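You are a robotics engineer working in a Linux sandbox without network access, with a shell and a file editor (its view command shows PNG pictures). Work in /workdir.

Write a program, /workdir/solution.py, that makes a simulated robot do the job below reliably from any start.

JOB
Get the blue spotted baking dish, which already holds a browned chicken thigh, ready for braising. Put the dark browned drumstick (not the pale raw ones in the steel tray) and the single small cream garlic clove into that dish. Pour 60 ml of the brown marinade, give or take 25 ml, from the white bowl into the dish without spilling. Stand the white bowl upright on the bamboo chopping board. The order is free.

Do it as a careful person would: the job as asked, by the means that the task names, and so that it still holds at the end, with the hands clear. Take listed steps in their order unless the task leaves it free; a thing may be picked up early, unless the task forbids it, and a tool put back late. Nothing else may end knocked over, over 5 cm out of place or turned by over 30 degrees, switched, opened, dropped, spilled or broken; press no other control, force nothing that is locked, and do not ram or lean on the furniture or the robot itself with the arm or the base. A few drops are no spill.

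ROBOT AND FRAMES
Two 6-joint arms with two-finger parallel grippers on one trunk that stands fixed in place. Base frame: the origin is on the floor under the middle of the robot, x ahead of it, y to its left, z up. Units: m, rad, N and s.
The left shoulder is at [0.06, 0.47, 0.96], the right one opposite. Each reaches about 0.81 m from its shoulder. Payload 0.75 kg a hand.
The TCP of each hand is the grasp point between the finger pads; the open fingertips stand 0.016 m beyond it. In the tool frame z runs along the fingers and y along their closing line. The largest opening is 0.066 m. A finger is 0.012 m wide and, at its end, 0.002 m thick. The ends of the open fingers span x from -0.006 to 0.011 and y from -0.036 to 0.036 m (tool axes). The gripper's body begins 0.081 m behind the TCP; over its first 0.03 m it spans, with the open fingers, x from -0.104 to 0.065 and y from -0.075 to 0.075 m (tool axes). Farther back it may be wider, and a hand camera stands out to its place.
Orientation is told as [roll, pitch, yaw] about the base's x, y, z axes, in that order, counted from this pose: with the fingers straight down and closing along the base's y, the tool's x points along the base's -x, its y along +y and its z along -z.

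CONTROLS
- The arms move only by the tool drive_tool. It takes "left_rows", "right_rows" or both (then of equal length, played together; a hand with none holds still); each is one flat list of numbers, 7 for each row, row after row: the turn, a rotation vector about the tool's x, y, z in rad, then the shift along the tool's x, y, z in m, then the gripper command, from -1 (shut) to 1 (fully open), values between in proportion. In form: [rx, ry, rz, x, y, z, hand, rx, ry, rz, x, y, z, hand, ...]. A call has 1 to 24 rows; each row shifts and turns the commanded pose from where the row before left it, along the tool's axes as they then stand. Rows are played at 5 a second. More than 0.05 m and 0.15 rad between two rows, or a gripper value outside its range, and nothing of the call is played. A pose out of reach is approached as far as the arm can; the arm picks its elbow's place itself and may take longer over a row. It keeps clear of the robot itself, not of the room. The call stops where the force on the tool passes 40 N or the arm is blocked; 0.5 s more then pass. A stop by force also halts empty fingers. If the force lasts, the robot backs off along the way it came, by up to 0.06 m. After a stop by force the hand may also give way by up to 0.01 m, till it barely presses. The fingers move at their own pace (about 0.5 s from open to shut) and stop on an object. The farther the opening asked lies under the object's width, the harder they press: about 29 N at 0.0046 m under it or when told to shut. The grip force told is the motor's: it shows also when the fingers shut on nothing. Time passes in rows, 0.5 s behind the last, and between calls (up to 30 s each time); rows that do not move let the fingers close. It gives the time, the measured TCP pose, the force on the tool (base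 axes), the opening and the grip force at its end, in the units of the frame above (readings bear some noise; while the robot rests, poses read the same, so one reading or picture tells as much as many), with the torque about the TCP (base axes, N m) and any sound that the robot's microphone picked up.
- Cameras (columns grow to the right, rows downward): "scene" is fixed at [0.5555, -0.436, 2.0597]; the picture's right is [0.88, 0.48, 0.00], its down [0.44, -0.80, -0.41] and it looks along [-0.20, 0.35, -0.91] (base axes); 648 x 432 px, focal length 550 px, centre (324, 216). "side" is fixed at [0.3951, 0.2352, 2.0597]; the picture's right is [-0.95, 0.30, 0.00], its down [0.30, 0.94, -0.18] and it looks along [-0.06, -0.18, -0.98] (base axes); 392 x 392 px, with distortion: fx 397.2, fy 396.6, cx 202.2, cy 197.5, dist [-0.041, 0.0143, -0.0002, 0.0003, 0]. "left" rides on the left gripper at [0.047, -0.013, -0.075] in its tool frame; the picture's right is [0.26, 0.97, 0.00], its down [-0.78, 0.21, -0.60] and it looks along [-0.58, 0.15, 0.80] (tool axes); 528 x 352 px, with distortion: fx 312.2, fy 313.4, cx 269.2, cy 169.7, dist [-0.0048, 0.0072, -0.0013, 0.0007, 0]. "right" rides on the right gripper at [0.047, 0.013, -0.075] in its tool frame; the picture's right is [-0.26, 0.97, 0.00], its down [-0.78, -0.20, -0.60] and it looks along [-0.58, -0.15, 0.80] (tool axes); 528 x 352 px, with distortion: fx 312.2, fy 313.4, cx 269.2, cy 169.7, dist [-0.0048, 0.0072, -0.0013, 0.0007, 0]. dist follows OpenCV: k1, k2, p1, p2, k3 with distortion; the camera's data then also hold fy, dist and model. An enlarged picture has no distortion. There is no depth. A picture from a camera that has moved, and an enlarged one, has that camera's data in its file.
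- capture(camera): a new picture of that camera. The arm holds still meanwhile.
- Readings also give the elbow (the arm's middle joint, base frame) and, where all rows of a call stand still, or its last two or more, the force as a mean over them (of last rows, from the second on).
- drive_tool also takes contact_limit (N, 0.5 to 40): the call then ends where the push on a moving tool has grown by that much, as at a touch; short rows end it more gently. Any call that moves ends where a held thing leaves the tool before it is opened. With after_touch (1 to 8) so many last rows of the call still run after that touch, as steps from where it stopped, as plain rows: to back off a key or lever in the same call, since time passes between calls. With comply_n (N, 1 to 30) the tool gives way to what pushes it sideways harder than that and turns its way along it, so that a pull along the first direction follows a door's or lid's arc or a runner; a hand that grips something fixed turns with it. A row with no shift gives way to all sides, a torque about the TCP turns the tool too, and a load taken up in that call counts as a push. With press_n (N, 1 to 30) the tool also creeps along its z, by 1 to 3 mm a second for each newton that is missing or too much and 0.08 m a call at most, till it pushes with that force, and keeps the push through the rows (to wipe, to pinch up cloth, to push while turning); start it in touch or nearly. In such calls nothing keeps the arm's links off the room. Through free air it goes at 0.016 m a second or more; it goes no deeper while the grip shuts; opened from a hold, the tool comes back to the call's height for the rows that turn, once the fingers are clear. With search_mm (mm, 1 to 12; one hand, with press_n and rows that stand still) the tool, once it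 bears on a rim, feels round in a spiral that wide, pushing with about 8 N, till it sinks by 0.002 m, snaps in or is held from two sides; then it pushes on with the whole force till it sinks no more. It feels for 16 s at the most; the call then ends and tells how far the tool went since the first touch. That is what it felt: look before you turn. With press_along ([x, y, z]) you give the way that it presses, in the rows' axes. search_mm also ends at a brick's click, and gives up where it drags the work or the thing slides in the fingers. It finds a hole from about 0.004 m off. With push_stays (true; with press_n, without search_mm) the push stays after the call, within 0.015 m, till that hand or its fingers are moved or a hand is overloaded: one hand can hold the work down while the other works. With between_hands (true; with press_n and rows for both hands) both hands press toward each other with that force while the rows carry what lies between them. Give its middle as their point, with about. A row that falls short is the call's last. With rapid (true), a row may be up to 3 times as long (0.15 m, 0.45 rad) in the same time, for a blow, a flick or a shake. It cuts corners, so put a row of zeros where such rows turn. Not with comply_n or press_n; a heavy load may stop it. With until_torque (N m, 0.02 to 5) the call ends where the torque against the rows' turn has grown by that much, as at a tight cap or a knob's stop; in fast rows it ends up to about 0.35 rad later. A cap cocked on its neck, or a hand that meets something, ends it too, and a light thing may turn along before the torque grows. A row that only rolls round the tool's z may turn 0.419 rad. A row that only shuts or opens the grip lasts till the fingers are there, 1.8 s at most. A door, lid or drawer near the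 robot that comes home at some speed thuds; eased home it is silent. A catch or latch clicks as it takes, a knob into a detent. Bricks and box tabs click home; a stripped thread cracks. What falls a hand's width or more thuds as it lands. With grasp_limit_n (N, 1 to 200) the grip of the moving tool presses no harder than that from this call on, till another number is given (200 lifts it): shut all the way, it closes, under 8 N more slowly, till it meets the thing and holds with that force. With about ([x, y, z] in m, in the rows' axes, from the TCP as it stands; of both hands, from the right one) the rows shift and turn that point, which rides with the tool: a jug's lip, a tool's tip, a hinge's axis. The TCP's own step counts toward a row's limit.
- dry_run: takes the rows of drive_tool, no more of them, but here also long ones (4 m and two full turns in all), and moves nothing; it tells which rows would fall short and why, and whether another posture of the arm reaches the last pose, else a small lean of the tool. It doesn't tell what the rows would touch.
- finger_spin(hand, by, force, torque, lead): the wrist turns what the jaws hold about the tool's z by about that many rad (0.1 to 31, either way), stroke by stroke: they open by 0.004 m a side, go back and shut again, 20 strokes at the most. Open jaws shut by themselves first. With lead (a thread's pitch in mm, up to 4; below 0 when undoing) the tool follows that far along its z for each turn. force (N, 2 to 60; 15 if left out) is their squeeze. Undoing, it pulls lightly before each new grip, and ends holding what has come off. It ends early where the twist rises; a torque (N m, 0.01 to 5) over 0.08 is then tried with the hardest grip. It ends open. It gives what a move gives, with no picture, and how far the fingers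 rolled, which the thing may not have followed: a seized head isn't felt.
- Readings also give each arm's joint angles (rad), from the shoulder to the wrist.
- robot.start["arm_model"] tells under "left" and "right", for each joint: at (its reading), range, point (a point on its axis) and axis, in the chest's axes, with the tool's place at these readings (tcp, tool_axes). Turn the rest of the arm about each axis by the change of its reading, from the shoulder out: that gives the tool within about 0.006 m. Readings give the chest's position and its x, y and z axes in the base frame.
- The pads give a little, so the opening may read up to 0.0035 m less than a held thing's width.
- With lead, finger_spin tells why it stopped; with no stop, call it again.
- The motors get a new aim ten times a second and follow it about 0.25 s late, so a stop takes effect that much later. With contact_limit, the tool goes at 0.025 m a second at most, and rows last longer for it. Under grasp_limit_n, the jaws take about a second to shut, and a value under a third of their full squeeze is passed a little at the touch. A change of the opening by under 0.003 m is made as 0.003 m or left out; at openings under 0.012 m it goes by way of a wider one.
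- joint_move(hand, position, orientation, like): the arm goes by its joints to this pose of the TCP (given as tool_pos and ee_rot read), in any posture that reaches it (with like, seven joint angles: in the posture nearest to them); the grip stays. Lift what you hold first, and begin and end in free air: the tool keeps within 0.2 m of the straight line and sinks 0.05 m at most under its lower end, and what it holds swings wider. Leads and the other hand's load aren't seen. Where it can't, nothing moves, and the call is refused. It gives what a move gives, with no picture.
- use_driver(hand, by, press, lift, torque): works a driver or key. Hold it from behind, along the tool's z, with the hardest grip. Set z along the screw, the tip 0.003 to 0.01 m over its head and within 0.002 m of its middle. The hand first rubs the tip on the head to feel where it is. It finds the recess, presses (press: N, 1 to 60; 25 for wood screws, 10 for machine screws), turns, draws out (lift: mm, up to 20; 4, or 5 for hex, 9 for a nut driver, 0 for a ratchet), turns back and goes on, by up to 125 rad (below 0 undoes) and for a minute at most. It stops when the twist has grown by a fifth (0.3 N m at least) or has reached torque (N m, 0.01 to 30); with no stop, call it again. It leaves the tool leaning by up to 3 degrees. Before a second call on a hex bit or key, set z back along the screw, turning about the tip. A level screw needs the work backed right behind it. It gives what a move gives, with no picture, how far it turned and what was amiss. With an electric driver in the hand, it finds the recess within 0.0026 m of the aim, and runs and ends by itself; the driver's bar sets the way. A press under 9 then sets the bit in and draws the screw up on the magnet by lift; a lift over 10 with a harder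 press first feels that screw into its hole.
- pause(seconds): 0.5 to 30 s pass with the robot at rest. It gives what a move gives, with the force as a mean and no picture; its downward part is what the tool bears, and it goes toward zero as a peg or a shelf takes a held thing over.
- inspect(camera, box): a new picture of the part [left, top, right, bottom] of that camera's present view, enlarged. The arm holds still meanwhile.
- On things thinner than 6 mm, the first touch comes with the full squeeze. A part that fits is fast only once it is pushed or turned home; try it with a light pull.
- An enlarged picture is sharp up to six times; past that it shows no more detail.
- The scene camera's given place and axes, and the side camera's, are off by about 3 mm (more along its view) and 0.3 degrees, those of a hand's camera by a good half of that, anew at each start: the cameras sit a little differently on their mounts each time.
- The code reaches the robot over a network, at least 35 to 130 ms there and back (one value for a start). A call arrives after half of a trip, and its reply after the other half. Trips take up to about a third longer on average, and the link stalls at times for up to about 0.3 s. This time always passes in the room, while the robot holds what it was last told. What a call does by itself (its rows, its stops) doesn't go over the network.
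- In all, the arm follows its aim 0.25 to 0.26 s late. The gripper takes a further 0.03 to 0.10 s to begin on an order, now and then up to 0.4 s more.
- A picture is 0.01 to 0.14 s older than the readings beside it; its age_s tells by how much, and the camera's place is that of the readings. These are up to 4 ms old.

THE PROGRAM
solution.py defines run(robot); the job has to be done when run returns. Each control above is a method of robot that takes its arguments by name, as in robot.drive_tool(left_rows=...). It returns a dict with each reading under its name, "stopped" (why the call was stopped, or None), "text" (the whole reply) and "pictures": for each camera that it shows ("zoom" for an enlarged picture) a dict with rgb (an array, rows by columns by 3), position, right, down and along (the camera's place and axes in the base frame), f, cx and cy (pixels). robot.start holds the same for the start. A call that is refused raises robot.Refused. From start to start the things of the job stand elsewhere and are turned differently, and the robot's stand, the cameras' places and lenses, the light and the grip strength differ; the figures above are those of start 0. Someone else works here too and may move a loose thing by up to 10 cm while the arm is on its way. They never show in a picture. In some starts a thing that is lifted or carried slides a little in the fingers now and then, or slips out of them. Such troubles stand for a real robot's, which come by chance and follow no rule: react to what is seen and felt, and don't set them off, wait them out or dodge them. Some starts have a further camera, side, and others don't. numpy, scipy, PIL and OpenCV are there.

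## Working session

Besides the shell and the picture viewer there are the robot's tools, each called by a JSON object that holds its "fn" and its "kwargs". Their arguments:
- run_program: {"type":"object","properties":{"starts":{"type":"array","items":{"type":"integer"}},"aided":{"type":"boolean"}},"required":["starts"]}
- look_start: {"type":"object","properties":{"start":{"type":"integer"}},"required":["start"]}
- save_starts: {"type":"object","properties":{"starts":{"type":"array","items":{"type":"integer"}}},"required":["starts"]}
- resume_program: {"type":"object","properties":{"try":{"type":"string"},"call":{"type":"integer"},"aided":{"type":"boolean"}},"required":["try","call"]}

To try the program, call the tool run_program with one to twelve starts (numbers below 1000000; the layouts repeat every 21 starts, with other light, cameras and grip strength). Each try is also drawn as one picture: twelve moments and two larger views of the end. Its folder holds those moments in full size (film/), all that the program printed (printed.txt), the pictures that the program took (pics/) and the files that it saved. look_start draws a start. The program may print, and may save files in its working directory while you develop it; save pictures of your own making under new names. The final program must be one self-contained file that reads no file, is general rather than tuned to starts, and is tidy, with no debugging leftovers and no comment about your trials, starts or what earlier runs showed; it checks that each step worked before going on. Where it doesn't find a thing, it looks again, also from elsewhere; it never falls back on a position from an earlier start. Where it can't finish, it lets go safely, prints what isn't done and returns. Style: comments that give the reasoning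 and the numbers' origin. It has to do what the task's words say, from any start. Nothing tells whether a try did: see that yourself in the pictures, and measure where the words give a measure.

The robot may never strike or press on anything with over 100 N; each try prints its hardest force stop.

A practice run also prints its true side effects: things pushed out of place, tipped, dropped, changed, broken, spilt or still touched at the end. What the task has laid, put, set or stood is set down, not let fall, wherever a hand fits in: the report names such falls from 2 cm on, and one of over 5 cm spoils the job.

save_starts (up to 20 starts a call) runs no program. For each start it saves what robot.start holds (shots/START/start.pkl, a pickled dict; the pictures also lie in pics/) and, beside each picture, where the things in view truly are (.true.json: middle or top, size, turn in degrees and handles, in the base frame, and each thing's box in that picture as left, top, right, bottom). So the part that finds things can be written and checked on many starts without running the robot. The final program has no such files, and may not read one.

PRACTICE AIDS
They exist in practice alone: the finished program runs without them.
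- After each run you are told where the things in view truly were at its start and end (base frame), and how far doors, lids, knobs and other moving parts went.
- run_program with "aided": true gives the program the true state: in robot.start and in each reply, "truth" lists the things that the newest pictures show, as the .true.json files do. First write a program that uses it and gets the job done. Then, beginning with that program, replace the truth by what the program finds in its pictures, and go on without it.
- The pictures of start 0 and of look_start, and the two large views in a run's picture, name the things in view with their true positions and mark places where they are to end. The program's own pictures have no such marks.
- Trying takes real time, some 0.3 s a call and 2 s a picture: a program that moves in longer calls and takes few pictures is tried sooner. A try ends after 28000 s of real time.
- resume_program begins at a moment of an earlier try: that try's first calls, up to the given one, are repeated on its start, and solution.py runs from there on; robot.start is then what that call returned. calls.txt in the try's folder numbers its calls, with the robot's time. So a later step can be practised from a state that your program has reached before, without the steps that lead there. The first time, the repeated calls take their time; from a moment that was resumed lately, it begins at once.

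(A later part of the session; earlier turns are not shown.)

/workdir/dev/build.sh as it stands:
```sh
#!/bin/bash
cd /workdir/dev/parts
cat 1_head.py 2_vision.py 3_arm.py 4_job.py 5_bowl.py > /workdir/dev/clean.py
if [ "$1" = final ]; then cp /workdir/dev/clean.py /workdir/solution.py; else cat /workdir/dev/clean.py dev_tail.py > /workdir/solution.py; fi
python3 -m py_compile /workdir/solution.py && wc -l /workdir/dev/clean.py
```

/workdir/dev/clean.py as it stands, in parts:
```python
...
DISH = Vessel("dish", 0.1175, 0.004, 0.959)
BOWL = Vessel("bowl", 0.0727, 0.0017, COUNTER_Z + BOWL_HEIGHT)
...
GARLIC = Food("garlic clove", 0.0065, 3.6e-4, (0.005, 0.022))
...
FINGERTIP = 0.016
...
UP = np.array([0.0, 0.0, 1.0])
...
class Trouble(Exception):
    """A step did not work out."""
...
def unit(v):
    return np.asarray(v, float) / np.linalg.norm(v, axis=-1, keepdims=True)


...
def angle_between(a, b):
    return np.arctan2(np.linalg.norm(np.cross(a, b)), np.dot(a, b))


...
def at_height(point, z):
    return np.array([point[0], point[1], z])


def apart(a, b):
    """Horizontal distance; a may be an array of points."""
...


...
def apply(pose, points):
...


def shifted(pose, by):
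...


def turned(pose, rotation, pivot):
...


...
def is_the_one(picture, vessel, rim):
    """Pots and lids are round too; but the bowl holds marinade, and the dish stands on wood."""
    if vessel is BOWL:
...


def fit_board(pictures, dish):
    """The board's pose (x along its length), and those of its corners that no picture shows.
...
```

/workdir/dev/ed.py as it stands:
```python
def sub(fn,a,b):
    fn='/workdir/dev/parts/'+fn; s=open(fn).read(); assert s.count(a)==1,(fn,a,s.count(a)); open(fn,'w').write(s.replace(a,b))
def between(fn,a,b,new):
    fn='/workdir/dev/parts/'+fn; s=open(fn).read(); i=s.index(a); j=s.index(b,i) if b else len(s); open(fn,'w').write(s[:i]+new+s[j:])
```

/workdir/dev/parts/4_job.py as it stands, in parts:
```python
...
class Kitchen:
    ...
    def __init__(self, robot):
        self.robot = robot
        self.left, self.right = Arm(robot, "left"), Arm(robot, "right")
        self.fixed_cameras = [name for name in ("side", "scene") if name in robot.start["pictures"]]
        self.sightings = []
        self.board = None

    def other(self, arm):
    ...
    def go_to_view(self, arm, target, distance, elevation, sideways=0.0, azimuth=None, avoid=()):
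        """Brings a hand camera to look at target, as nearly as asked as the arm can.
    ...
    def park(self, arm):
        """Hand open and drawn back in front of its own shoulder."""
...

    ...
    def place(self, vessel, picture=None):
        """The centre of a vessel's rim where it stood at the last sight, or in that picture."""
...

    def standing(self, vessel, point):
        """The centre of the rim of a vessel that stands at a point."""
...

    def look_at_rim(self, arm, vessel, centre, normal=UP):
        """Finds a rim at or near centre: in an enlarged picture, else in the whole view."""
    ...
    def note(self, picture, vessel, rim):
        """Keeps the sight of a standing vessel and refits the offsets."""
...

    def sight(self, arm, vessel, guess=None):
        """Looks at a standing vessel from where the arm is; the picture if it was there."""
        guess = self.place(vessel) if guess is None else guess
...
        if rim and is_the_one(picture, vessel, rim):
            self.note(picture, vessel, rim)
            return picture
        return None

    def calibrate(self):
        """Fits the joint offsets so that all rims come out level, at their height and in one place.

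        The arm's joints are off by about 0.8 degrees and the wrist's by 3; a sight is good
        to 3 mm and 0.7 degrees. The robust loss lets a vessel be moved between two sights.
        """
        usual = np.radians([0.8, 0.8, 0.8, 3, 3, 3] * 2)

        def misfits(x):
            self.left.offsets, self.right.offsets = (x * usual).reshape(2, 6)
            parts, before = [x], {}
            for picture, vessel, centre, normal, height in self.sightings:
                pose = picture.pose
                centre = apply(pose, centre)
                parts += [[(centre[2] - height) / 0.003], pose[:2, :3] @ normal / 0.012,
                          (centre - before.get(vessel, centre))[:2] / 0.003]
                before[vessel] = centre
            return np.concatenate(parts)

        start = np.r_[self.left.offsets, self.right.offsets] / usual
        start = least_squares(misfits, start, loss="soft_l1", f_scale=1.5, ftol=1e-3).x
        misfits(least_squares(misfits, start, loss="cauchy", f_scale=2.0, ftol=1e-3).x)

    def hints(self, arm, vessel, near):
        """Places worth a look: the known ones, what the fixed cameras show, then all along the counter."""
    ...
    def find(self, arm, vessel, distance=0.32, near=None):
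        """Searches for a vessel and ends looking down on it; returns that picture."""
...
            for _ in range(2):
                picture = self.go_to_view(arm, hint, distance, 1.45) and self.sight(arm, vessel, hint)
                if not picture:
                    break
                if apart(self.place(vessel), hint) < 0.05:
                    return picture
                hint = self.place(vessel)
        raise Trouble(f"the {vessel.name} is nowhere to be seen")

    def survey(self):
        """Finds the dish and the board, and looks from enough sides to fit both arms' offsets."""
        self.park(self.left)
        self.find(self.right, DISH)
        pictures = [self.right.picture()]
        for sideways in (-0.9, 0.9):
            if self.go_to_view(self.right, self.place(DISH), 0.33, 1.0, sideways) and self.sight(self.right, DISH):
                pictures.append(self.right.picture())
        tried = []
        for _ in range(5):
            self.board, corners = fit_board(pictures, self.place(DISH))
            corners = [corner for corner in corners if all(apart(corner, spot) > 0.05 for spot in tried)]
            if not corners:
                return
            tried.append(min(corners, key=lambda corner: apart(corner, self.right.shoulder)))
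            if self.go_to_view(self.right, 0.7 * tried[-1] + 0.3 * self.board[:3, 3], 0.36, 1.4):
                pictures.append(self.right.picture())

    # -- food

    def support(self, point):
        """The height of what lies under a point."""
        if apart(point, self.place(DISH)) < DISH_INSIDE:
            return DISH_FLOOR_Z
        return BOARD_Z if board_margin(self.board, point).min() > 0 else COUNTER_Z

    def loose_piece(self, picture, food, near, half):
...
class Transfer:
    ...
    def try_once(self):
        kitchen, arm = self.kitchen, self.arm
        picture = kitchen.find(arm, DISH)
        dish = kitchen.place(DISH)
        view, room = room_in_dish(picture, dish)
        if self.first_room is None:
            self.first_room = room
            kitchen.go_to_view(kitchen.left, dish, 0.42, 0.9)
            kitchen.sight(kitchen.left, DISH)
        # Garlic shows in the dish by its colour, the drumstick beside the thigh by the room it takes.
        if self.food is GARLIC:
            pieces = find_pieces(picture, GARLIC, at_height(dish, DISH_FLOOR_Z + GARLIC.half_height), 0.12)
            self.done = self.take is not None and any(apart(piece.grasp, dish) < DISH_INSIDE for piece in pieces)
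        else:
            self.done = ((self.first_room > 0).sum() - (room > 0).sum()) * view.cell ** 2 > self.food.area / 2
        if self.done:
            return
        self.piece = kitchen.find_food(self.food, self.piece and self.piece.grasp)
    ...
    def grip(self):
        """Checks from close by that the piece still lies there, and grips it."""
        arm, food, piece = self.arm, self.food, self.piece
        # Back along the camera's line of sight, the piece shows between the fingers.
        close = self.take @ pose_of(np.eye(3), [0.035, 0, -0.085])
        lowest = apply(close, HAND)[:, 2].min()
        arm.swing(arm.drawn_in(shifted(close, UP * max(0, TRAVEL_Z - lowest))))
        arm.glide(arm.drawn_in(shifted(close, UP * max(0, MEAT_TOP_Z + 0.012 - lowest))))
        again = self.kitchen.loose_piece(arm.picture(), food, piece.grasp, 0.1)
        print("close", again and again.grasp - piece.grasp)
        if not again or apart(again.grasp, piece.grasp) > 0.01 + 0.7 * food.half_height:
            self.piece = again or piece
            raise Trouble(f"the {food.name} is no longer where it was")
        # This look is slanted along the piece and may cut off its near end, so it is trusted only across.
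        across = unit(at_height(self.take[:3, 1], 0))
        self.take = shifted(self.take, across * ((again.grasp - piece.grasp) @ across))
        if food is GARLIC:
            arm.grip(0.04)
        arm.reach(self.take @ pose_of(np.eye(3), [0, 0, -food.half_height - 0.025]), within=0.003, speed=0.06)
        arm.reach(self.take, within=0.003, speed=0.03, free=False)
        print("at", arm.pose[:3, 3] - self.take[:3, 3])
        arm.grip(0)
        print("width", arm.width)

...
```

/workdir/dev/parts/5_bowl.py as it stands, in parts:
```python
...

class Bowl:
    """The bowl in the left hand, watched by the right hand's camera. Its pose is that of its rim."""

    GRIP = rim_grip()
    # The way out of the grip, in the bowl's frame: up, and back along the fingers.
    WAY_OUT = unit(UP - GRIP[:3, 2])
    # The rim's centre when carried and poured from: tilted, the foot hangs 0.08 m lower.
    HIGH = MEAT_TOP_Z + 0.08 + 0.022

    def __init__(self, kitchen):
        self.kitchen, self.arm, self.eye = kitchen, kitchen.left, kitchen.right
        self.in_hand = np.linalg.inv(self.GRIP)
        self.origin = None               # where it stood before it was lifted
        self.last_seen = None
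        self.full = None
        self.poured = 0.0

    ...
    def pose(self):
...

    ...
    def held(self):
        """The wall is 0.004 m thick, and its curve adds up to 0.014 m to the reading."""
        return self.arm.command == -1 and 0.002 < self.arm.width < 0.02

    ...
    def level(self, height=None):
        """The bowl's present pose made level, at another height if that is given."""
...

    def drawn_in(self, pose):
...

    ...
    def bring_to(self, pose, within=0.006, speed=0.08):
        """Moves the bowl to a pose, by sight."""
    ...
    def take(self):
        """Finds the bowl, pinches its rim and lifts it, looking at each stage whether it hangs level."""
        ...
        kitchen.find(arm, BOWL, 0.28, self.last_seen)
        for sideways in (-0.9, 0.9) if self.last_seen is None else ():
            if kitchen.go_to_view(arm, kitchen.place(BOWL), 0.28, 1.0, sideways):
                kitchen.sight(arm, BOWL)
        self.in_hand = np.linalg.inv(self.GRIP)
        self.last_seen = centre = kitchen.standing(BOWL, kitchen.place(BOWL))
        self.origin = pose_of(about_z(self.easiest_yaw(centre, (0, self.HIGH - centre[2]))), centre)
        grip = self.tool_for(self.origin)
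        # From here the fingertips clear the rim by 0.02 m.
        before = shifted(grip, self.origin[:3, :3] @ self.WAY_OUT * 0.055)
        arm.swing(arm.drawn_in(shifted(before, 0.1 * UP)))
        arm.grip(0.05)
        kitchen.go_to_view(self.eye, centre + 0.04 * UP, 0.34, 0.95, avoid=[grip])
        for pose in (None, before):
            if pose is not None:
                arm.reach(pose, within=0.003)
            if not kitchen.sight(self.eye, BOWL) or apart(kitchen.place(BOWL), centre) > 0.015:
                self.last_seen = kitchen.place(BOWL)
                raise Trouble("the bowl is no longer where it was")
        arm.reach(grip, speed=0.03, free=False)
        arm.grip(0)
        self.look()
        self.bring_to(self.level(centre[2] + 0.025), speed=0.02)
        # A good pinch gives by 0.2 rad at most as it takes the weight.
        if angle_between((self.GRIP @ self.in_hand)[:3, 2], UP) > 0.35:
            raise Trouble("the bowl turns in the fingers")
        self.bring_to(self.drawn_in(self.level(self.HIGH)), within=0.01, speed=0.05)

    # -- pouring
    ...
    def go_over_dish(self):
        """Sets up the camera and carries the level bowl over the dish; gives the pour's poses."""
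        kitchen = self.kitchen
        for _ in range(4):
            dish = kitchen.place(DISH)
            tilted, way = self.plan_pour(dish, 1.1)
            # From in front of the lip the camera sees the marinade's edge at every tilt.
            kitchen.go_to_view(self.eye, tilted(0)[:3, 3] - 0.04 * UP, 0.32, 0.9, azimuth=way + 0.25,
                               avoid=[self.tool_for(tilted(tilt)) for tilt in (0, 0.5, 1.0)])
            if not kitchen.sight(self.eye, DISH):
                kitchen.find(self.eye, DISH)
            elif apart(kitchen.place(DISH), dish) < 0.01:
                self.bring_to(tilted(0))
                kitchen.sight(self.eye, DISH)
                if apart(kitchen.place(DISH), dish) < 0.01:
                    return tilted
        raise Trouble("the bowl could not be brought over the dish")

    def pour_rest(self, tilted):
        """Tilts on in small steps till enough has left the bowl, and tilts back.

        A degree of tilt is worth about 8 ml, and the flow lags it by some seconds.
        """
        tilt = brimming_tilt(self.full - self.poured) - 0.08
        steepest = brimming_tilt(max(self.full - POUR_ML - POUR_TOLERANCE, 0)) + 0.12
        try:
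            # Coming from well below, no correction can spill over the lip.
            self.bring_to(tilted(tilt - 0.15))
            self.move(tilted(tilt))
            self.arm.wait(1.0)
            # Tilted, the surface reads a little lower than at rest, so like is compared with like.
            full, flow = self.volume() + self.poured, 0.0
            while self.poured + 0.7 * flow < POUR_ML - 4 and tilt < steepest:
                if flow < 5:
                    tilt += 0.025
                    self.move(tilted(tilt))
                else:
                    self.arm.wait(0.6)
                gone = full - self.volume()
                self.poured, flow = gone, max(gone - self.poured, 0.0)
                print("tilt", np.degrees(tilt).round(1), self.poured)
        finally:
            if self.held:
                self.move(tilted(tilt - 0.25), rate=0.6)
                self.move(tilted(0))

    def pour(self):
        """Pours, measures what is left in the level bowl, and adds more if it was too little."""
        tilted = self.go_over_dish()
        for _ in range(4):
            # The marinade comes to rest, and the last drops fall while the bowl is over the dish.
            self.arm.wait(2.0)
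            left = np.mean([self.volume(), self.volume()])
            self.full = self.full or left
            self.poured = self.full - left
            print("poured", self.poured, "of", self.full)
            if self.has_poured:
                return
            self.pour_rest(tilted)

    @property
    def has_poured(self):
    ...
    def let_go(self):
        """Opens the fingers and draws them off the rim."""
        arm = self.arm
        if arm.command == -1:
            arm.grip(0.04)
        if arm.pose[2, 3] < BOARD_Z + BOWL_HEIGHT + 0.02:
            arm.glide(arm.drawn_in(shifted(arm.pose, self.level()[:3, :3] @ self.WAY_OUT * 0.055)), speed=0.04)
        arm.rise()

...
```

```bash
cd /workdir/dev; cat > e3.py <<'E'
from ed import *
f='4_job.py'
between(f,"    def sight(self, arm, vessel","    def calibrate(",'''    def sight(self, arm, vessel, guess=None, quality=0.0):
        """Looks at a standing vessel from where the arm is; the picture if it was there.

        Even with no offsets fitted, a rim comes out within 0.025 m of its height and 0.11 rad of level.
        """
        guess = self.place(vessel) if guess is None else guess
        picture, rim = self.look_at_rim(arm, vessel, self.standing(vessel, guess))
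        if (rim and rim.quality > quality and abs(rim.centre[2] - self.standing(vessel, rim.centre)[2]) < 0.035
                and angle_between(rim.normal, UP) < 0.2 and is_the_one(picture, vessel, rim)):
            self.note(picture, vessel, rim)
            return picture
        return None

''')
sub(f,'''        for hint in self.hints(arm, vessel, near):
            for _ in range(2):
                picture = self.go_to_view(arm, hint, distance, 1.45) and self.sight(arm, vessel, hint)
''','''        for hint in self.hints(arm, vessel, near):
            # From afar the dish with its meat looks much like the bowl.
            if vessel is BOWL and apart(hint, self.place(DISH)) < DISH.radius:
                continue
            for _ in range(2):
                picture = self.go_to_view(arm, hint, distance, 1.45) and self.sight(arm, vessel, hint, quality=0.65)
''')
between(f,"    def survey(self):","    # -- food",'''    def locate_board(self):
        """Fits the board to its pictures with the present offsets; gives the corners that none shows."""
        self.board, unseen = fit_board(self.board_pictures, self.place(DISH, self.board_pictures[0]))
        return unseen

    def survey(self):
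        """Finds the dish and the board, from enough sides to fit the offsets; leaves the left hand watching."""
        self.park(self.left)
        self.board_pictures = [self.find(self.right, DISH), self.right.picture()]
        for sideways in (-0.9, 0.9):
            if self.go_to_view(self.right, self.place(DISH), 0.33, 1.0, sideways) and self.sight(self.right, DISH):
                self.board_pictures.append(self.right.picture())
        if self.go_to_view(self.left, self.place(DISH), 0.42, 0.9):
            self.sight(self.left, DISH)
        tried = []
        for _ in range(5):
            corners = [corner for corner in self.locate_board() if all(apart(corner, spot) > 0.05 for spot in tried)]
            if not corners:
                return
            tried.append(min(corners, key=lambda corner: apart(corner, self.right.shoulder)))
            if self.go_to_view(self.right, 0.7 * tried[-1] + 0.3 * self.board[:3, 3], 0.36, 1.4):
                self.board_pictures.append(self.right.picture())

''')
sub(f,"        self.board = None\n","        self.board, self.board_pictures = None, []\n")
sub(f,'''            self.first_room = room
            kitchen.go_to_view(kitchen.left, dish, 0.42, 0.9)
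            kitchen.sight(kitchen.left, DISH)
''','''            self.first_room = room
''')
between(f,"        if not again or apart(again.grasp","        if food is GARLIC:\n            arm.grip(0.04)",'''        # This look is slanted along the piece and cuts off its near end. So it shows the piece
        # up to its half height farther away, and is trusted only across.
        expected = piece.grasp - 0.5 * food.half_height * unit(at_height(self.take[:3, 0], 0))
        if not again or apart(again.grasp, expected) > 0.01 + 0.6 * food.half_height:
            self.piece = again or piece
            raise Trouble(f"the {food.name} is no longer where it was")
        across = unit(at_height(self.take[:3, 1], 0))
        self.take = shifted(self.take, across * ((again.grasp - piece.grasp) @ across))
''')
f='5_bowl.py'
sub(f,'''    # The way out of the grip, in the bowl's frame: up, and back along the fingers.
    WAY_OUT = unit(UP - GRIP[:3, 2])
''','')
sub(f,'''class Bowl:
''','''def off_the_rim(pose):
    """The tool's pose drawn up and back along the fingers, till their tips clear the rim by 0.02 m."""
    return shifted(pose, 0.055 * unit(UP - pose[:3, 2]))


class Bowl:
''')
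sub(f,'''        # From here the fingertips clear the rim by 0.02 m.
        before = shifted(grip, self.origin[:3, :3] @ self.WAY_OUT * 0.055)
''','''        before = off_the_rim(grip)
''')
sub(f,"arm.drawn_in(shifted(arm.pose, self.level()[:3, :3] @ self.WAY_OUT * 0.055))","arm.drawn_in(off_the_rim(arm.pose))")
sub(f,'''        # A good pinch gives by 0.2 rad at most as it takes the weight.
        if angle_between((self.GRIP @ self.in_hand)[:3, 2], UP) > 0.35:
            raise Trouble("the bowl turns in the fingers")
        self.bring_to(self.drawn_in(self.level(self.HIGH)), within=0.01, speed=0.05)
''','''        self.check_pinch()
        self.bring_to(self.drawn_in(self.level(self.HIGH)), within=0.01, speed=0.05)
        self.check_pinch()

    def check_pinch(self):
        """A bowl that has slid may flop over in the pour, so it is put back and taken anew, up to three times.

        A firm pinch gives by 0.2 rad at most under the weight, and stays 0.027 m deep or more.
        """
        depth = -apply(np.linalg.inv(self.in_hand), FINGERTIP * UP)[2]
        given = angle_between((self.GRIP @ self.in_hand)[:3, 2], UP)
        if (depth < 0.022 or given > 0.3) and not self.has_poured and self.regrips < 3:
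            self.regrips += 1
            raise Trouble("the bowl has slid in the fingers")
''')
sub(f,"        self.full = None\n","        self.regrips = 0\n        self.full = None\n")
sub(f,'''            if self.has_poured:
                return
            self.pour_rest(tilted)
''','''            if self.has_poured:
                return
            self.check_pinch()
            self.pour_rest(tilted)
''')
sub(f,'''                if flow < 5:
''','''                self.check_pinch()
                if flow < 5:
''')
sub(f,"0.002 < self.arm.width < 0.02","0.0015 < self.arm.width < 0.03")
sub(f,"and its curve adds up to 0.014 m to the reading.","and its curve adds to the reading the more the bowl has turned.")
sub(f,'''        kitchen = self.kitchen
        for _ in range(3):
            dish, stand''','''        kitchen = self.kitchen
        kitchen.locate_board()
        for _ in range(3):
            dish, stand''')
E
python3 e3.py && ./build.sh
```

```text
1526 /workdir/dev/clean.py
```

{"fn": "run_program", "kwargs": {"starts": [107,108,109,110,111,112,113,114]}}

```text
start 107: the program ran to its end; ended at 188 s after 173 calls; force stops 0; side effects: none; picture: runs/018_start107/film.png
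truly, at the start (base frame, m): browned chicken drumstick middle [0.53, -0.191, 0.94], turned -90.0 degrees; spotted baking dish middle [0.4, 0.0, 0.939], turned -105.0 degrees; garlic clove middle [0.37, -0.2, 0.924], turned -90.0 degrees; marinade bowl middle [0.392, 0.309, 0.934], turned -83.0 degrees; chopping board top [0.46, -0.03, 0.918], turned -90.0 degrees; browned chicken thigh middle [0.384, 0.04, 0.946], turned -90.0 degrees; bamboo chopping board middle [0.465, -0.031, 0.914], turned -92.0 degrees; rice cup middle [0.35, -0.46, 0.926], turned -90.0 degrees
truly, at the end (base frame, m): browned chicken drumstick middle [0.411, -0.041, 0.947], turned -90.0 degrees; spotted baking dish middle [0.4, 0.0, 0.939], turned -105.0 degrees; garlic clove middle [0.339, -0.029, 0.931], turned -102.0 degrees; marinade bowl middle [0.565, 0.122, 0.952], turned -69.0 degrees; chopping board top [0.46, -0.03, 0.918], turned -90.0 degrees; rice cup middle [0.35, -0.46, 0.926], turned -90.0 degrees; kitchen scale middle [0.42, -0.64, 0.909], turned -90.0 degrees; kitchen scale tare button middle [0.334, -0.695, 0.919], slid to -0.0 (shut 0.0, open 0.002); oven temperature dial middle [0.243, 0.552, 0.806], turned to 0.0 degrees (shut 0.0, open 260.0); lime middle [0.637, -0.533, 0.93], turned -92.0 degrees; mug middle [0.37, -0.83, 0.947], turned -60.0 degrees; marinated chicken thigh middle [0.609, 0.319, 0.919]; lime middle [0.659, -0.495, 0.929], turned -92.0 degrees; red onion middle [0.654, -0.58, 0.934], turned -92.0 degrees
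truly, parts that move: oven temperature dial turns from 0 (shut) to 260 (open) degrees: 0 at the start, 0 to 0 on the way, 0 at the end; hob four zone key slides from 0 (shut) to 2 (open) mm: -0 at the start, -0 to -0 on the way, -0 at the end; hob three zone key slides from 0 (shut) to 2 (open) mm: -0 at the start, -0 to -0 on the way, -0 at the end; top drawer slides from 0 (shut) to 475 (open) mm: 0 at the start, 0 to 0 on the way, 0 at the end; hob two zone key slides from 0 (shut) to 2 (open) mm: -0 at the start, -0 to -0 on the way, -0 at the end; hob one zone key slides from 0 (shut) to 2 (open) mm: -0 at the start, -0 to -0 on the way, -0 at the end; second drawer slides from 0 (shut) to 475 (open) mm: 0 at the start, 0 to 0 on the way, 0 at the end; kitchen scale tare button slides from 0 (shut) to 2 (open) mm: -0 at the start, -0 to -0 on the way, -0 at the end

start 108: the program ran to its end; ended at 137 s after 125 calls; force stops 0; side effects: none; picture: runs/018_start108/film.png
truly, at the start (base frame, m): browned chicken drumstick middle [0.58, -0.241, 0.94], turned -90.0 degrees; spotted baking dish middle [0.45, -0.05, 0.939], turned -105.0 degrees; garlic clove middle [0.42, -0.25, 0.924], turned -90.0 degrees; marinade bowl middle [0.5, 0.363, 0.934], turned -77.0 degrees; chopping board top [0.51, -0.08, 0.918], turned -90.0 degrees; kitchen scale tare button middle [0.384, -0.745, 0.919], slid to -0.0 (shut 0.0, open 0.002); mug middle [0.42, -0.88, 0.947], turned -60.0 degrees; kitchen scale middle [0.47, -0.69, 0.909], turned -90.0 degrees; rice cup middle [0.4, -0.51, 0.926], turned -90.0 degrees; oven temperature dial middle [0.293, 0.502, 0.806], turned to 0.0 degrees (shut 0.0, open 260.0); hob four zone key middle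 [0.629, 0.54, 0.906], slid to -0.0 (shut 0.0, open 0.002); hob three zone key middle [0.629, 0.58, 0.906], slid to -0.0 (shut 0.0, open 0.002); mug middle [0.43, -1.01, 0.947], turned -150.0 degrees; hob two zone key middle [0.629, 0.62, 0.906], slid to -0.0 (shut 0.0, open 0.002)
truly, at the end (base frame, m): browned chicken drumstick middle [0.458, -0.094, 0.947], turned -90.0 degrees; spotted baking dish middle [0.45, -0.05, 0.939], turned -105.0 degrees; garlic clove middle [0.392, -0.09, 0.931], turned -91.0 degrees; marinade bowl middle [0.5, 0.363, 0.934], turned -77.0 degrees; chopping board top [0.51, -0.08, 0.918], turned -90.0 degrees; rice cup middle [0.4, -0.51, 0.926], turned -90.0 degrees; oven temperature dial middle [0.293, 0.502, 0.806], turned to 0.0 degrees (shut 0.0, open 260.0); kitchen scale middle [0.47, -0.69, 0.909], turned -90.0 degrees; kitchen scale tare button middle [0.384, -0.745, 0.919], slid to -0.0 (shut 0.0, open 0.002); hob four zone key middle [0.629, 0.54, 0.906], slid to -0.0 (shut 0.0, open 0.002); hob three zone key middle [0.629, 0.58, 0.906], slid to -0.0 (shut 0.0, open 0.002); hob two zone key middle [0.629, 0.62, 0.906], slid to -0.0 (shut 0.0, open 0.002)
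truly, parts that move: kitchen scale tare button slides from 0 (shut) to 2 (open) mm: -0 at the start, -0 to -0 on the way, -0 at the end; oven temperature dial turns from 0 (shut) to 260 (open) degrees: 0 at the start, 0 to 0 on the way, 0 at the end; hob four zone key slides from 0 (shut) to 2 (open) mm: -0 at the start, -0 to -0 on the way, -0 at the end; hob three zone key slides from 0 (shut) to 2 (open) mm: -0 at the start, -0 to -0 on the way, -0 at the end; hob two zone key slides from 0 (shut) to 2 (open) mm: -0 at the start, -0 to -0 on the way, -0 at the end; top drawer slides from 0 (shut) to 475 (open) mm: 0 at the start, 0 to 0 on the way, 0 at the end; hob one zone key slides from 0 (shut) to 2 (open) mm: -0 at the start, -0 to -0 on the way, -0 at the end; hob plus key slides from 0 (shut) to 2 (open) mm: -0 at the start, -0 to -0 on the way, -0 at the end

start 109: the program ran to its end; ended at 241 s after 205 calls; force stops 0; side effects: spilled 69 ml or g; something was spilt; picture: runs/018_start109/film.png
truly, at the start (base frame, m): browned chicken drumstick middle [0.58, -0.291, 0.94], turned -90.0 degrees; spotted baking dish middle [0.45, -0.1, 0.939], turned -105.0 degrees; garlic clove middle [0.42, -0.3, 0.924], turned -90.0 degrees; marinade bowl middle [0.492, 0.265, 0.934], turned 73.0 degrees; chopping board top [0.51, -0.13, 0.918], turned -90.0 degrees; browned chicken thigh middle [0.434, -0.061, 0.946], turned -90.0 degrees; bamboo chopping board middle [0.515, -0.132, 0.914], turned -92.0 degrees; oven temperature dial middle [0.293, 0.452, 0.806], turned to 0.0 degrees (shut 0.0, open 260.0); hob four zone key middle [0.629, 0.49, 0.906], slid to -0.0 (shut 0.0, open 0.002); hob three zone key middle [0.629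, 0.53, 0.906], slid to -0.0 (shut 0.0, open 0.002); hob two zone key middle [0.629, 0.57, 0.906], slid to -0.0 (shut 0.0, open 0.002); rice cup middle [0.4, -0.56, 0.926], turned -90.0 degrees; hob one zone key middle [0.629, 0.61, 0.906], slid to -0.0 (shut 0.0, open 0.002)
truly, at the end (base frame, m): browned chicken drumstick middle [0.494, -0.099, 0.947], turned -88.0 degrees; spotted baking dish middle [0.45, -0.1, 0.939], turned -105.0 degrees; garlic clove middle [0.395, -0.146, 0.931], turned -89.0 degrees; marinade bowl middle [0.612, 0.025, 0.952], turned 138.0 degrees; chopping board top [0.51, -0.13, 0.918], turned -90.0 degrees; rice cup middle [0.4, -0.56, 0.926], turned -90.0 degrees; oven temperature dial middle [0.293, 0.452, 0.806], turned to 0.0 degrees (shut 0.0, open 260.0); kitchen scale middle [0.47, -0.74, 0.909], turned -90.0 degrees; hob four zone key middle [0.629, 0.49, 0.906], slid to -0.0 (shut 0.0, open 0.002); kitchen scale tare button middle [0.384, -0.795, 0.919], slid to -0.0 (shut 0.0, open 0.002); hob three zone key middle [0.629, 0.53, 0.906], slid to -0.0 (shut 0.0, open 0.002); hob two zone key middle [0.629, 0.57, 0.906], slid to -0.0 (shut 0.0, open 0.002); hob one zone key middle [0.629, 0.61, 0.906], slid to -0.0 (shut 0.0, open 0.002)
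truly, parts that move: oven temperature dial turns from 0 (shut) to 260 (open) degrees: 0 at the start, 0 to 0 on the way, 0 at the end; hob four zone key slides from 0 (shut) to 2 (open) mm: -0 at the start, -0 to -0 on the way, -0 at the end; hob three zone key slides from 0 (shut) to 2 (open) mm: -0 at the start, -0 to -0 on the way, -0 at the end; hob two zone key slides from 0 (shut) to 2 (open) mm: -0 at the start, -0 to -0 on the way, -0 at the end; hob one zone key slides from 0 (shut) to 2 (open) mm: -0 at the start, -0 to -0 on the way, -0 at the end; top drawer slides from 0 (shut) to 475 (open) mm: 0 at the start, 0 to 0 on the way, 0 at the end; hob plus key slides from 0 (shut) to 2 (open) mm: -0 at the start, -0 to -0 on the way, -0 at the end; kitchen scale tare button slides from 0 (shut) to 2 (open) mm: -0 at the start, -0 to -0 on the way, -0 at the end

start 110: the program ran to its end; ended at 192 s after 166 calls; force stops 0; side effects: none; picture: runs/018_start110/film.png
truly, at the start (base frame, m): browned chicken drumstick middle [0.53, -0.191, 0.94], turned -90.0 degrees; spotted baking dish middle [0.4, 0.0, 0.939], turned -105.0 degrees; garlic clove middle [0.37, -0.2, 0.924], turned -90.0 degrees; marinade bowl middle [0.366, 0.344, 0.934], turned -134.0 degrees; chopping board top [0.46, -0.03, 0.918], turned -90.0 degrees; browned chicken thigh middle [0.384, 0.039, 0.946], turned -90.0 degrees; bamboo chopping board middle [0.465, -0.032, 0.914], turned -92.0 degrees; rice cup middle [0.35, -0.46, 0.926], turned -90.0 degrees
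truly, at the end (base frame, m): browned chicken drumstick middle [0.416, -0.048, 0.947], turned -81.0 degrees; spotted baking dish middle [0.4, 0.0, 0.939], turned -105.0 degrees; garlic clove middle [0.352, -0.047, 0.931], turned -86.0 degrees; marinade bowl middle [0.567, 0.124, 0.952], turned -129.0 degrees; chopping board top [0.46, -0.03, 0.918], turned -90.0 degrees; rice cup middle [0.35, -0.46, 0.926], turned -90.0 degrees; kitchen scale middle [0.42, -0.64, 0.909], turned -90.0 degrees; kitchen scale tare button middle [0.334, -0.695, 0.919], slid to -0.0 (shut 0.0, open 0.002); oven temperature dial middle [0.243, 0.552, 0.806], turned to 0.0 degrees (shut 0.0, open 260.0); hob four zone key middle [0.579, 0.59, 0.906], slid to -0.0 (shut 0.0, open 0.002); hob three zone key middle [0.579, 0.63, 0.906], slid to -0.0 (shut 0.0, open 0.002); lime middle [0.637, -0.533, 0.93], turned -92.0 degrees; mug middle [0.37, -0.83, 0.947], turned -60.0 degrees; marinated chicken thigh middle [0.609, 0.319, 0.919]; lime middle [0.659, -0.495, 0.929], turned -92.0 degrees; hob two zone key middle [0.579, 0.67, 0.906], slid to -0.0 (shut 0.0, open 0.002)
truly, parts that move: oven temperature dial turns from 0 (shut) to 260 (open) degrees: 0 at the start, 0 to 0 on the way, 0 at the end; hob four zone key slides from 0 (shut) to 2 (open) mm: -0 at the start, -0 to -0 on the way, -0 at the end; hob three zone key slides from 0 (shut) to 2 (open) mm: -0 at the start, -0 to -0 on the way, -0 at the end; hob two zone key slides from 0 (shut) to 2 (open) mm: -0 at the start, -0 to -0 on the way, -0 at the end; top drawer slides from 0 (shut) to 475 (open) mm: 0 at the start, 0 to 0 on the way, 0 at the end; hob one zone key slides from 0 (shut) to 2 (open) mm: -0 at the start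, -0 to -0 on the way, -0 at the end; hob plus key slides from 0 (shut) to 2 (open) mm: -0 at the start, -0 to -0 on the way, -0 at the end; second drawer slides from 0 (shut) to 475 (open) mm: 0 at the start, 0 to 0 on the way, 0 at the end

start 111: the program ran to its end; ended at 180 s after 167 calls; force stops 0; side effects: none; picture: runs/018_start111/film.png
truly, at the start (base frame, m): browned chicken drumstick middle [0.53, -0.291, 0.94], turned -90.0 degrees; spotted baking dish middle [0.4, -0.1, 0.939], turned -105.0 degrees; garlic clove middle [0.37, -0.3, 0.924], turned -90.0 degrees; marinade bowl middle [0.455, 0.277, 0.934], turned -74.0 degrees; chopping board top [0.46, -0.13, 0.918], turned -90.0 degrees; browned chicken thigh middle [0.384, -0.061, 0.946], turned -90.0 degrees; bamboo chopping board middle [0.465, -0.132, 0.914], turned -92.0 degrees; oven temperature dial middle [0.243, 0.452, 0.806], turned to 0.0 degrees (shut 0.0, open 260.0); hob four zone key middle [0.579, 0.49, 0.906], slid to -0.0 (shut 0.0, open 0.002); hob three zone key middle [0.579, 0.53, 0.906], slid to -0.0 (shut 0.0, open 0.002); hob two zone key middle [0.579, 0.57, 0.906], slid to -0.0 (shut 0.0, open 0.002); hob one zone key middle [0.579, 0.61, 0.906], slid to -0.0 (shut 0.0, open 0.002); rice cup middle [0.35, -0.56, 0.926], turned -90.0 degrees; hob plus key middle [0.579, 0.67, 0.906], slid to -0.0 (shut 0.0, open 0.002); hob minus key middle [0.579, 0.71, 0.906], slid to -0.0 (shut 0.0, open 0.002)
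truly, at the end (base frame, m): browned chicken drumstick middle [0.424, -0.139, 0.947], turned -89.0 degrees; spotted baking dish middle [0.4, -0.1, 0.939], turned -105.0 degrees; garlic clove middle [0.34, -0.14, 0.931], turned -89.0 degrees; marinade bowl middle [0.568, 0.024, 0.952], turned -33.0 degrees; chopping board top [0.46, -0.13, 0.918], turned -90.0 degrees; rice cup middle [0.35, -0.56, 0.926], turned -90.0 degrees; oven temperature dial middle [0.243, 0.452, 0.806], turned to 0.0 degrees (shut 0.0, open 260.0); hob four zone key middle [0.579, 0.49, 0.906], slid to -0.0 (shut 0.0, open 0.002); hob three zone key middle [0.579, 0.53, 0.906], slid to -0.0 (shut 0.0, open 0.002); hob two zone key middle [0.579, 0.57, 0.906], slid to -0.0 (shut 0.0, open 0.002); kitchen scale middle [0.42, -0.74, 0.909], turned -90.0 degrees; hob one zone key middle [0.579, 0.61, 0.906], slid to -0.0 (shut 0.0, open 0.002); kitchen scale tare button middle [0.334, -0.795, 0.919], slid to -0.0 (shut 0.0, open 0.002); hob plus key middle [0.579, 0.67, 0.906], slid to -0.0 (shut 0.0, open 0.002); lime middle [0.637, -0.633, 0.93], turned -92.0 degrees; hob minus key middle [0.579, 0.71, 0.906], slid to -0.0 (shut 0.0, open 0.002)
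truly, parts that move: oven temperature dial turns from 0 (shut) to 260 (open) degrees: 0 at the start, 0 to 0 on the way, 0 at the end; hob four zone key slides from 0 (shut) to 2 (open) mm: -0 at the start, -0 to -0 on the way, -0 at the end; hob three zone key slides from 0 (shut) to 2 (open) mm: -0 at the start, -0 to -0 on the way, -0 at the end; hob two zone key slides from 0 (shut) to 2 (open) mm: -0 at the start, -0 to -0 on the way, -0 at the end; hob one zone key slides from 0 (shut) to 2 (open) mm: -0 at the start, -0 to -0 on the way, -0 at the end; hob plus key slides from 0 (shut) to 2 (open) mm: -0 at the start, -0 to -0 on the way, -0 at the end; hob minus key slides from 0 (shut) to 2 (open) mm: -0 at the start, -0 to -0 on the way, -0 at the end; top drawer slides from 0 (shut) to 475 (open) mm: 0 at the start, 0 to 0 on the way, 0 at the end

start 112: the program ran to its end; ended at 193 s after 167 calls; force stops 0; side effects: none; picture: runs/018_start112/film.png
truly, at the start (base frame, m): browned chicken drumstick middle [0.53, -0.191, 0.94], turned -90.0 degrees; spotted baking dish middle [0.4, 0.0, 0.939], turned -105.0 degrees; garlic clove middle [0.37, -0.2, 0.924], turned -90.0 degrees; marinade bowl middle [0.445, 0.349, 0.934], turned -67.0 degrees; chopping board top [0.46, -0.03, 0.918], turned -90.0 degrees; browned chicken thigh middle [0.384, 0.039, 0.946], turned -90.0 degrees; bamboo chopping board middle [0.465, -0.032, 0.914], turned -92.0 degrees; rice cup middle [0.35, -0.46, 0.926], turned -90.0 degrees
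truly, at the end (base frame, m): browned chicken drumstick middle [0.404, -0.041, 0.947], turned -94.0 degrees; spotted baking dish middle [0.4, 0.0, 0.939], turned -105.0 degrees; garlic clove middle [0.334, -0.034, 0.931], turned -93.0 degrees; marinade bowl middle [0.569, 0.119, 0.952], turned -56.0 degrees; chopping board top [0.46, -0.03, 0.918], turned -90.0 degrees; rice cup middle [0.35, -0.46, 0.926], turned -90.0 degrees; kitchen scale middle [0.42, -0.64, 0.909], turned -90.0 degrees; kitchen scale tare button middle [0.334, -0.695, 0.919], slid to -0.0 (shut 0.0, open 0.002); oven temperature dial middle [0.243, 0.552, 0.806], turned to 0.0 degrees (shut 0.0, open 260.0); hob four zone key middle [0.579, 0.59, 0.906], slid to -0.0 (shut 0.0, open 0.002); lime middle [0.637, -0.533, 0.93], turned -92.0 degrees; hob three zone key middle [0.579, 0.63, 0.906], slid to -0.0 (shut 0.0, open 0.002); mug middle [0.37, -0.83, 0.947], turned -60.0 degrees; marinated chicken thigh middle [0.609, 0.319, 0.919]; lime middle [0.659, -0.495, 0.929], turned -92.0 degrees; red onion middle [0.654, -0.58, 0.934], turned -92.0 degrees
truly, parts that move: oven temperature dial turns from 0 (shut) to 260 (open) degrees: 0 at the start, 0 to 0 on the way, 0 at the end; hob four zone key slides from 0 (shut) to 2 (open) mm: -0 at the start, -0 to -0 on the way, -0 at the end; hob three zone key slides from 0 (shut) to 2 (open) mm: -0 at the start, -0 to -0 on the way, -0 at the end; top drawer slides from 0 (shut) to 475 (open) mm: 0 at the start, 0 to 0 on the way, 0 at the end; second drawer slides from 0 (shut) to 475 (open) mm: 0 at the start, 0 to 0 on the way, 0 at the end; hob two zone key slides from 0 (shut) to 2 (open) mm: -0 at the start, -0 to -0 on the way, -0 at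 the end; hob one zone key slides from 0 (shut) to 2 (open) mm: -0 at the start, -0 to -0 on the way, -0 at the end; kitchen scale tare button slides from 0 (shut) to 2 (open) mm: -0 at the start, -0 to -0 on the way, -0 at the end

start 113: the program ran to its end; ended at 192 s after 177 calls; force stops 0; side effects: none; picture: runs/018_start113/film.png
truly, at the start (base frame, m): browned chicken drumstick middle [0.53, -0.291, 0.94], turned -90.0 degrees; spotted baking dish middle [0.4, -0.1, 0.939], turned -105.0 degrees; garlic clove middle [0.37, -0.3, 0.924], turned -90.0 degrees; marinade bowl middle [0.373, 0.33, 0.934], turned -51.0 degrees; chopping board top [0.46, -0.13, 0.918], turned -90.0 degrees; browned chicken thigh middle [0.384, -0.061, 0.946], turned -90.0 degrees; bamboo chopping board middle [0.465, -0.132, 0.914], turned -92.0 degrees; oven temperature dial middle [0.243, 0.452, 0.806], turned to 0.0 degrees (shut 0.0, open 260.0); hob four zone key middle [0.579, 0.49, 0.906], slid to -0.0 (shut 0.0, open 0.002); hob three zone key middle [0.579, 0.53, 0.906], slid to -0.0 (shut 0.0, open 0.002); hob two zone key middle [0.579, 0.57, 0.906], slid to -0.0 (shut 0.0, open 0.002); hob one zone key middle [0.579, 0.61, 0.906], slid to -0.0 (shut 0.0, open 0.002); rice cup middle [0.35, -0.56, 0.926], turned -90.0 degrees; hob plus key middle [0.579, 0.67, 0.906], slid to -0.0 (shut 0.0, open 0.002); hob minus key middle [0.579, 0.71, 0.906], slid to -0.0 (shut 0.0, open 0.002)
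truly, at the end (base frame, m): browned chicken drumstick middle [0.419, -0.138, 0.947], turned -84.0 degrees; spotted baking dish middle [0.4, -0.1, 0.939], turned -105.0 degrees; garlic clove middle [0.343, -0.139, 0.931], turned -90.0 degrees; marinade bowl middle [0.571, 0.021, 0.952], turned -16.0 degrees; chopping board top [0.46, -0.13, 0.918], turned -90.0 degrees; rice cup middle [0.35, -0.56, 0.926], turned -90.0 degrees; oven temperature dial middle [0.243, 0.452, 0.806], turned to 0.0 degrees (shut 0.0, open 260.0); kitchen scale middle [0.42, -0.74, 0.909], turned -90.0 degrees; hob two zone key middle [0.579, 0.57, 0.906], slid to -0.0 (shut 0.0, open 0.002); kitchen scale tare button middle [0.334, -0.795, 0.919], slid to -0.0 (shut 0.0, open 0.002); lime middle [0.637, -0.633, 0.93], turned -92.0 degrees; lime middle [0.659, -0.595, 0.929], turned -92.0 degrees
truly, parts that move: oven temperature dial turns from 0 (shut) to 260 (open) degrees: 0 at the start, 0 to 0 on the way, 0 at the end; hob four zone key slides from 0 (shut) to 2 (open) mm: -0 at the start, -0 to -0 on the way, -0 at the end; hob three zone key slides from 0 (shut) to 2 (open) mm: -0 at the start, -0 to -0 on the way, -0 at the end; hob two zone key slides from 0 (shut) to 2 (open) mm: -0 at the start, -0 to -0 on the way, -0 at the end; hob one zone key slides from 0 (shut) to 2 (open) mm: -0 at the start, -0 to -0 on the way, -0 at the end; hob plus key slides from 0 (shut) to 2 (open) mm: -0 at the start, -0 to -0 on the way, -0 at the end; hob minus key slides from 0 (shut) to 2 (open) mm: -0 at the start, -0 to -0 on the way, -0 at the end; top drawer slides from 0 (shut) to 475 (open) mm: 0 at the start, 0 to 0 on the way, 0 at the end

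start 114: the program ran to its end; ended at 138 s after 125 calls; force stops 0; side effects: none; picture: runs/018_start114/film.png
truly, at the start (base frame, m): browned chicken drumstick middle [0.53, -0.191, 0.94], turned -90.0 degrees; spotted baking dish middle [0.4, 0.0, 0.939], turned -105.0 degrees; garlic clove middle [0.37, -0.2, 0.924], turned -90.0 degrees; marinade bowl middle [0.458, 0.39, 0.934], turned 88.0 degrees; chopping board top [0.46, -0.03, 0.918], turned -90.0 degrees; browned chicken thigh middle [0.384, 0.039, 0.946], turned -90.0 degrees; bamboo chopping board middle [0.465, -0.032, 0.914], turned -92.0 degrees; rice cup middle [0.35, -0.46, 0.926], turned -90.0 degrees
truly, at the end (base frame, m): browned chicken drumstick middle [0.406, -0.042, 0.947], turned -95.0 degrees; spotted baking dish middle [0.4, 0.0, 0.939], turned -105.0 degrees; garlic clove middle [0.335, -0.034, 0.931], turned -87.0 degrees; marinade bowl middle [0.458, 0.39, 0.934], turned 88.0 degrees; chopping board top [0.46, -0.03, 0.918], turned -90.0 degrees; rice cup middle [0.35, -0.46, 0.926], turned -90.0 degrees; kitchen scale middle [0.42, -0.64, 0.909], turned -90.0 degrees; kitchen scale tare button middle [0.334, -0.695, 0.919], slid to -0.0 (shut 0.0, open 0.002); oven temperature dial middle [0.243, 0.552, 0.806], turned to 0.0 degrees (shut 0.0, open 260.0); hob four zone key middle [0.579, 0.59, 0.906], slid to -0.0 (shut 0.0, open 0.002); lime middle [0.637, -0.533, 0.93], turned -92.0 degrees; mug middle [0.37, -0.83, 0.947], turned -60.0 degrees; marinated chicken thigh middle [0.609, 0.319, 0.919]; lime middle [0.659, -0.495, 0.929], turned -92.0 degrees; red onion middle [0.654, -0.58, 0.934], turned -92.0 degrees
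truly, parts that move: oven temperature dial turns from 0 (shut) to 260 (open) degrees: 0 at the start, 0 to 0 on the way, 0 at the end; hob four zone key slides from 0 (shut) to 2 (open) mm: -0 at the start, -0 to -0 on the way, -0 at the end; hob three zone key slides from 0 (shut) to 2 (open) mm: -0 at the start, -0 to -0 on the way, -0 at the end; top drawer slides from 0 (shut) to 475 (open) mm: 0 at the start, 0 to 0 on the way, 0 at the end; second drawer slides from 0 (shut) to 475 (open) mm: 0 at the start, 0 to 0 on the way, 0 at the end; kitchen scale tare button slides from 0 (shut) to 2 (open) mm: -0 at the start, -0 to -0 on the way, -0 at the end; hob two zone key slides from 0 (shut) to 2 (open) mm: -0 at the start, -0 to -0 on the way, -0 at the end
```

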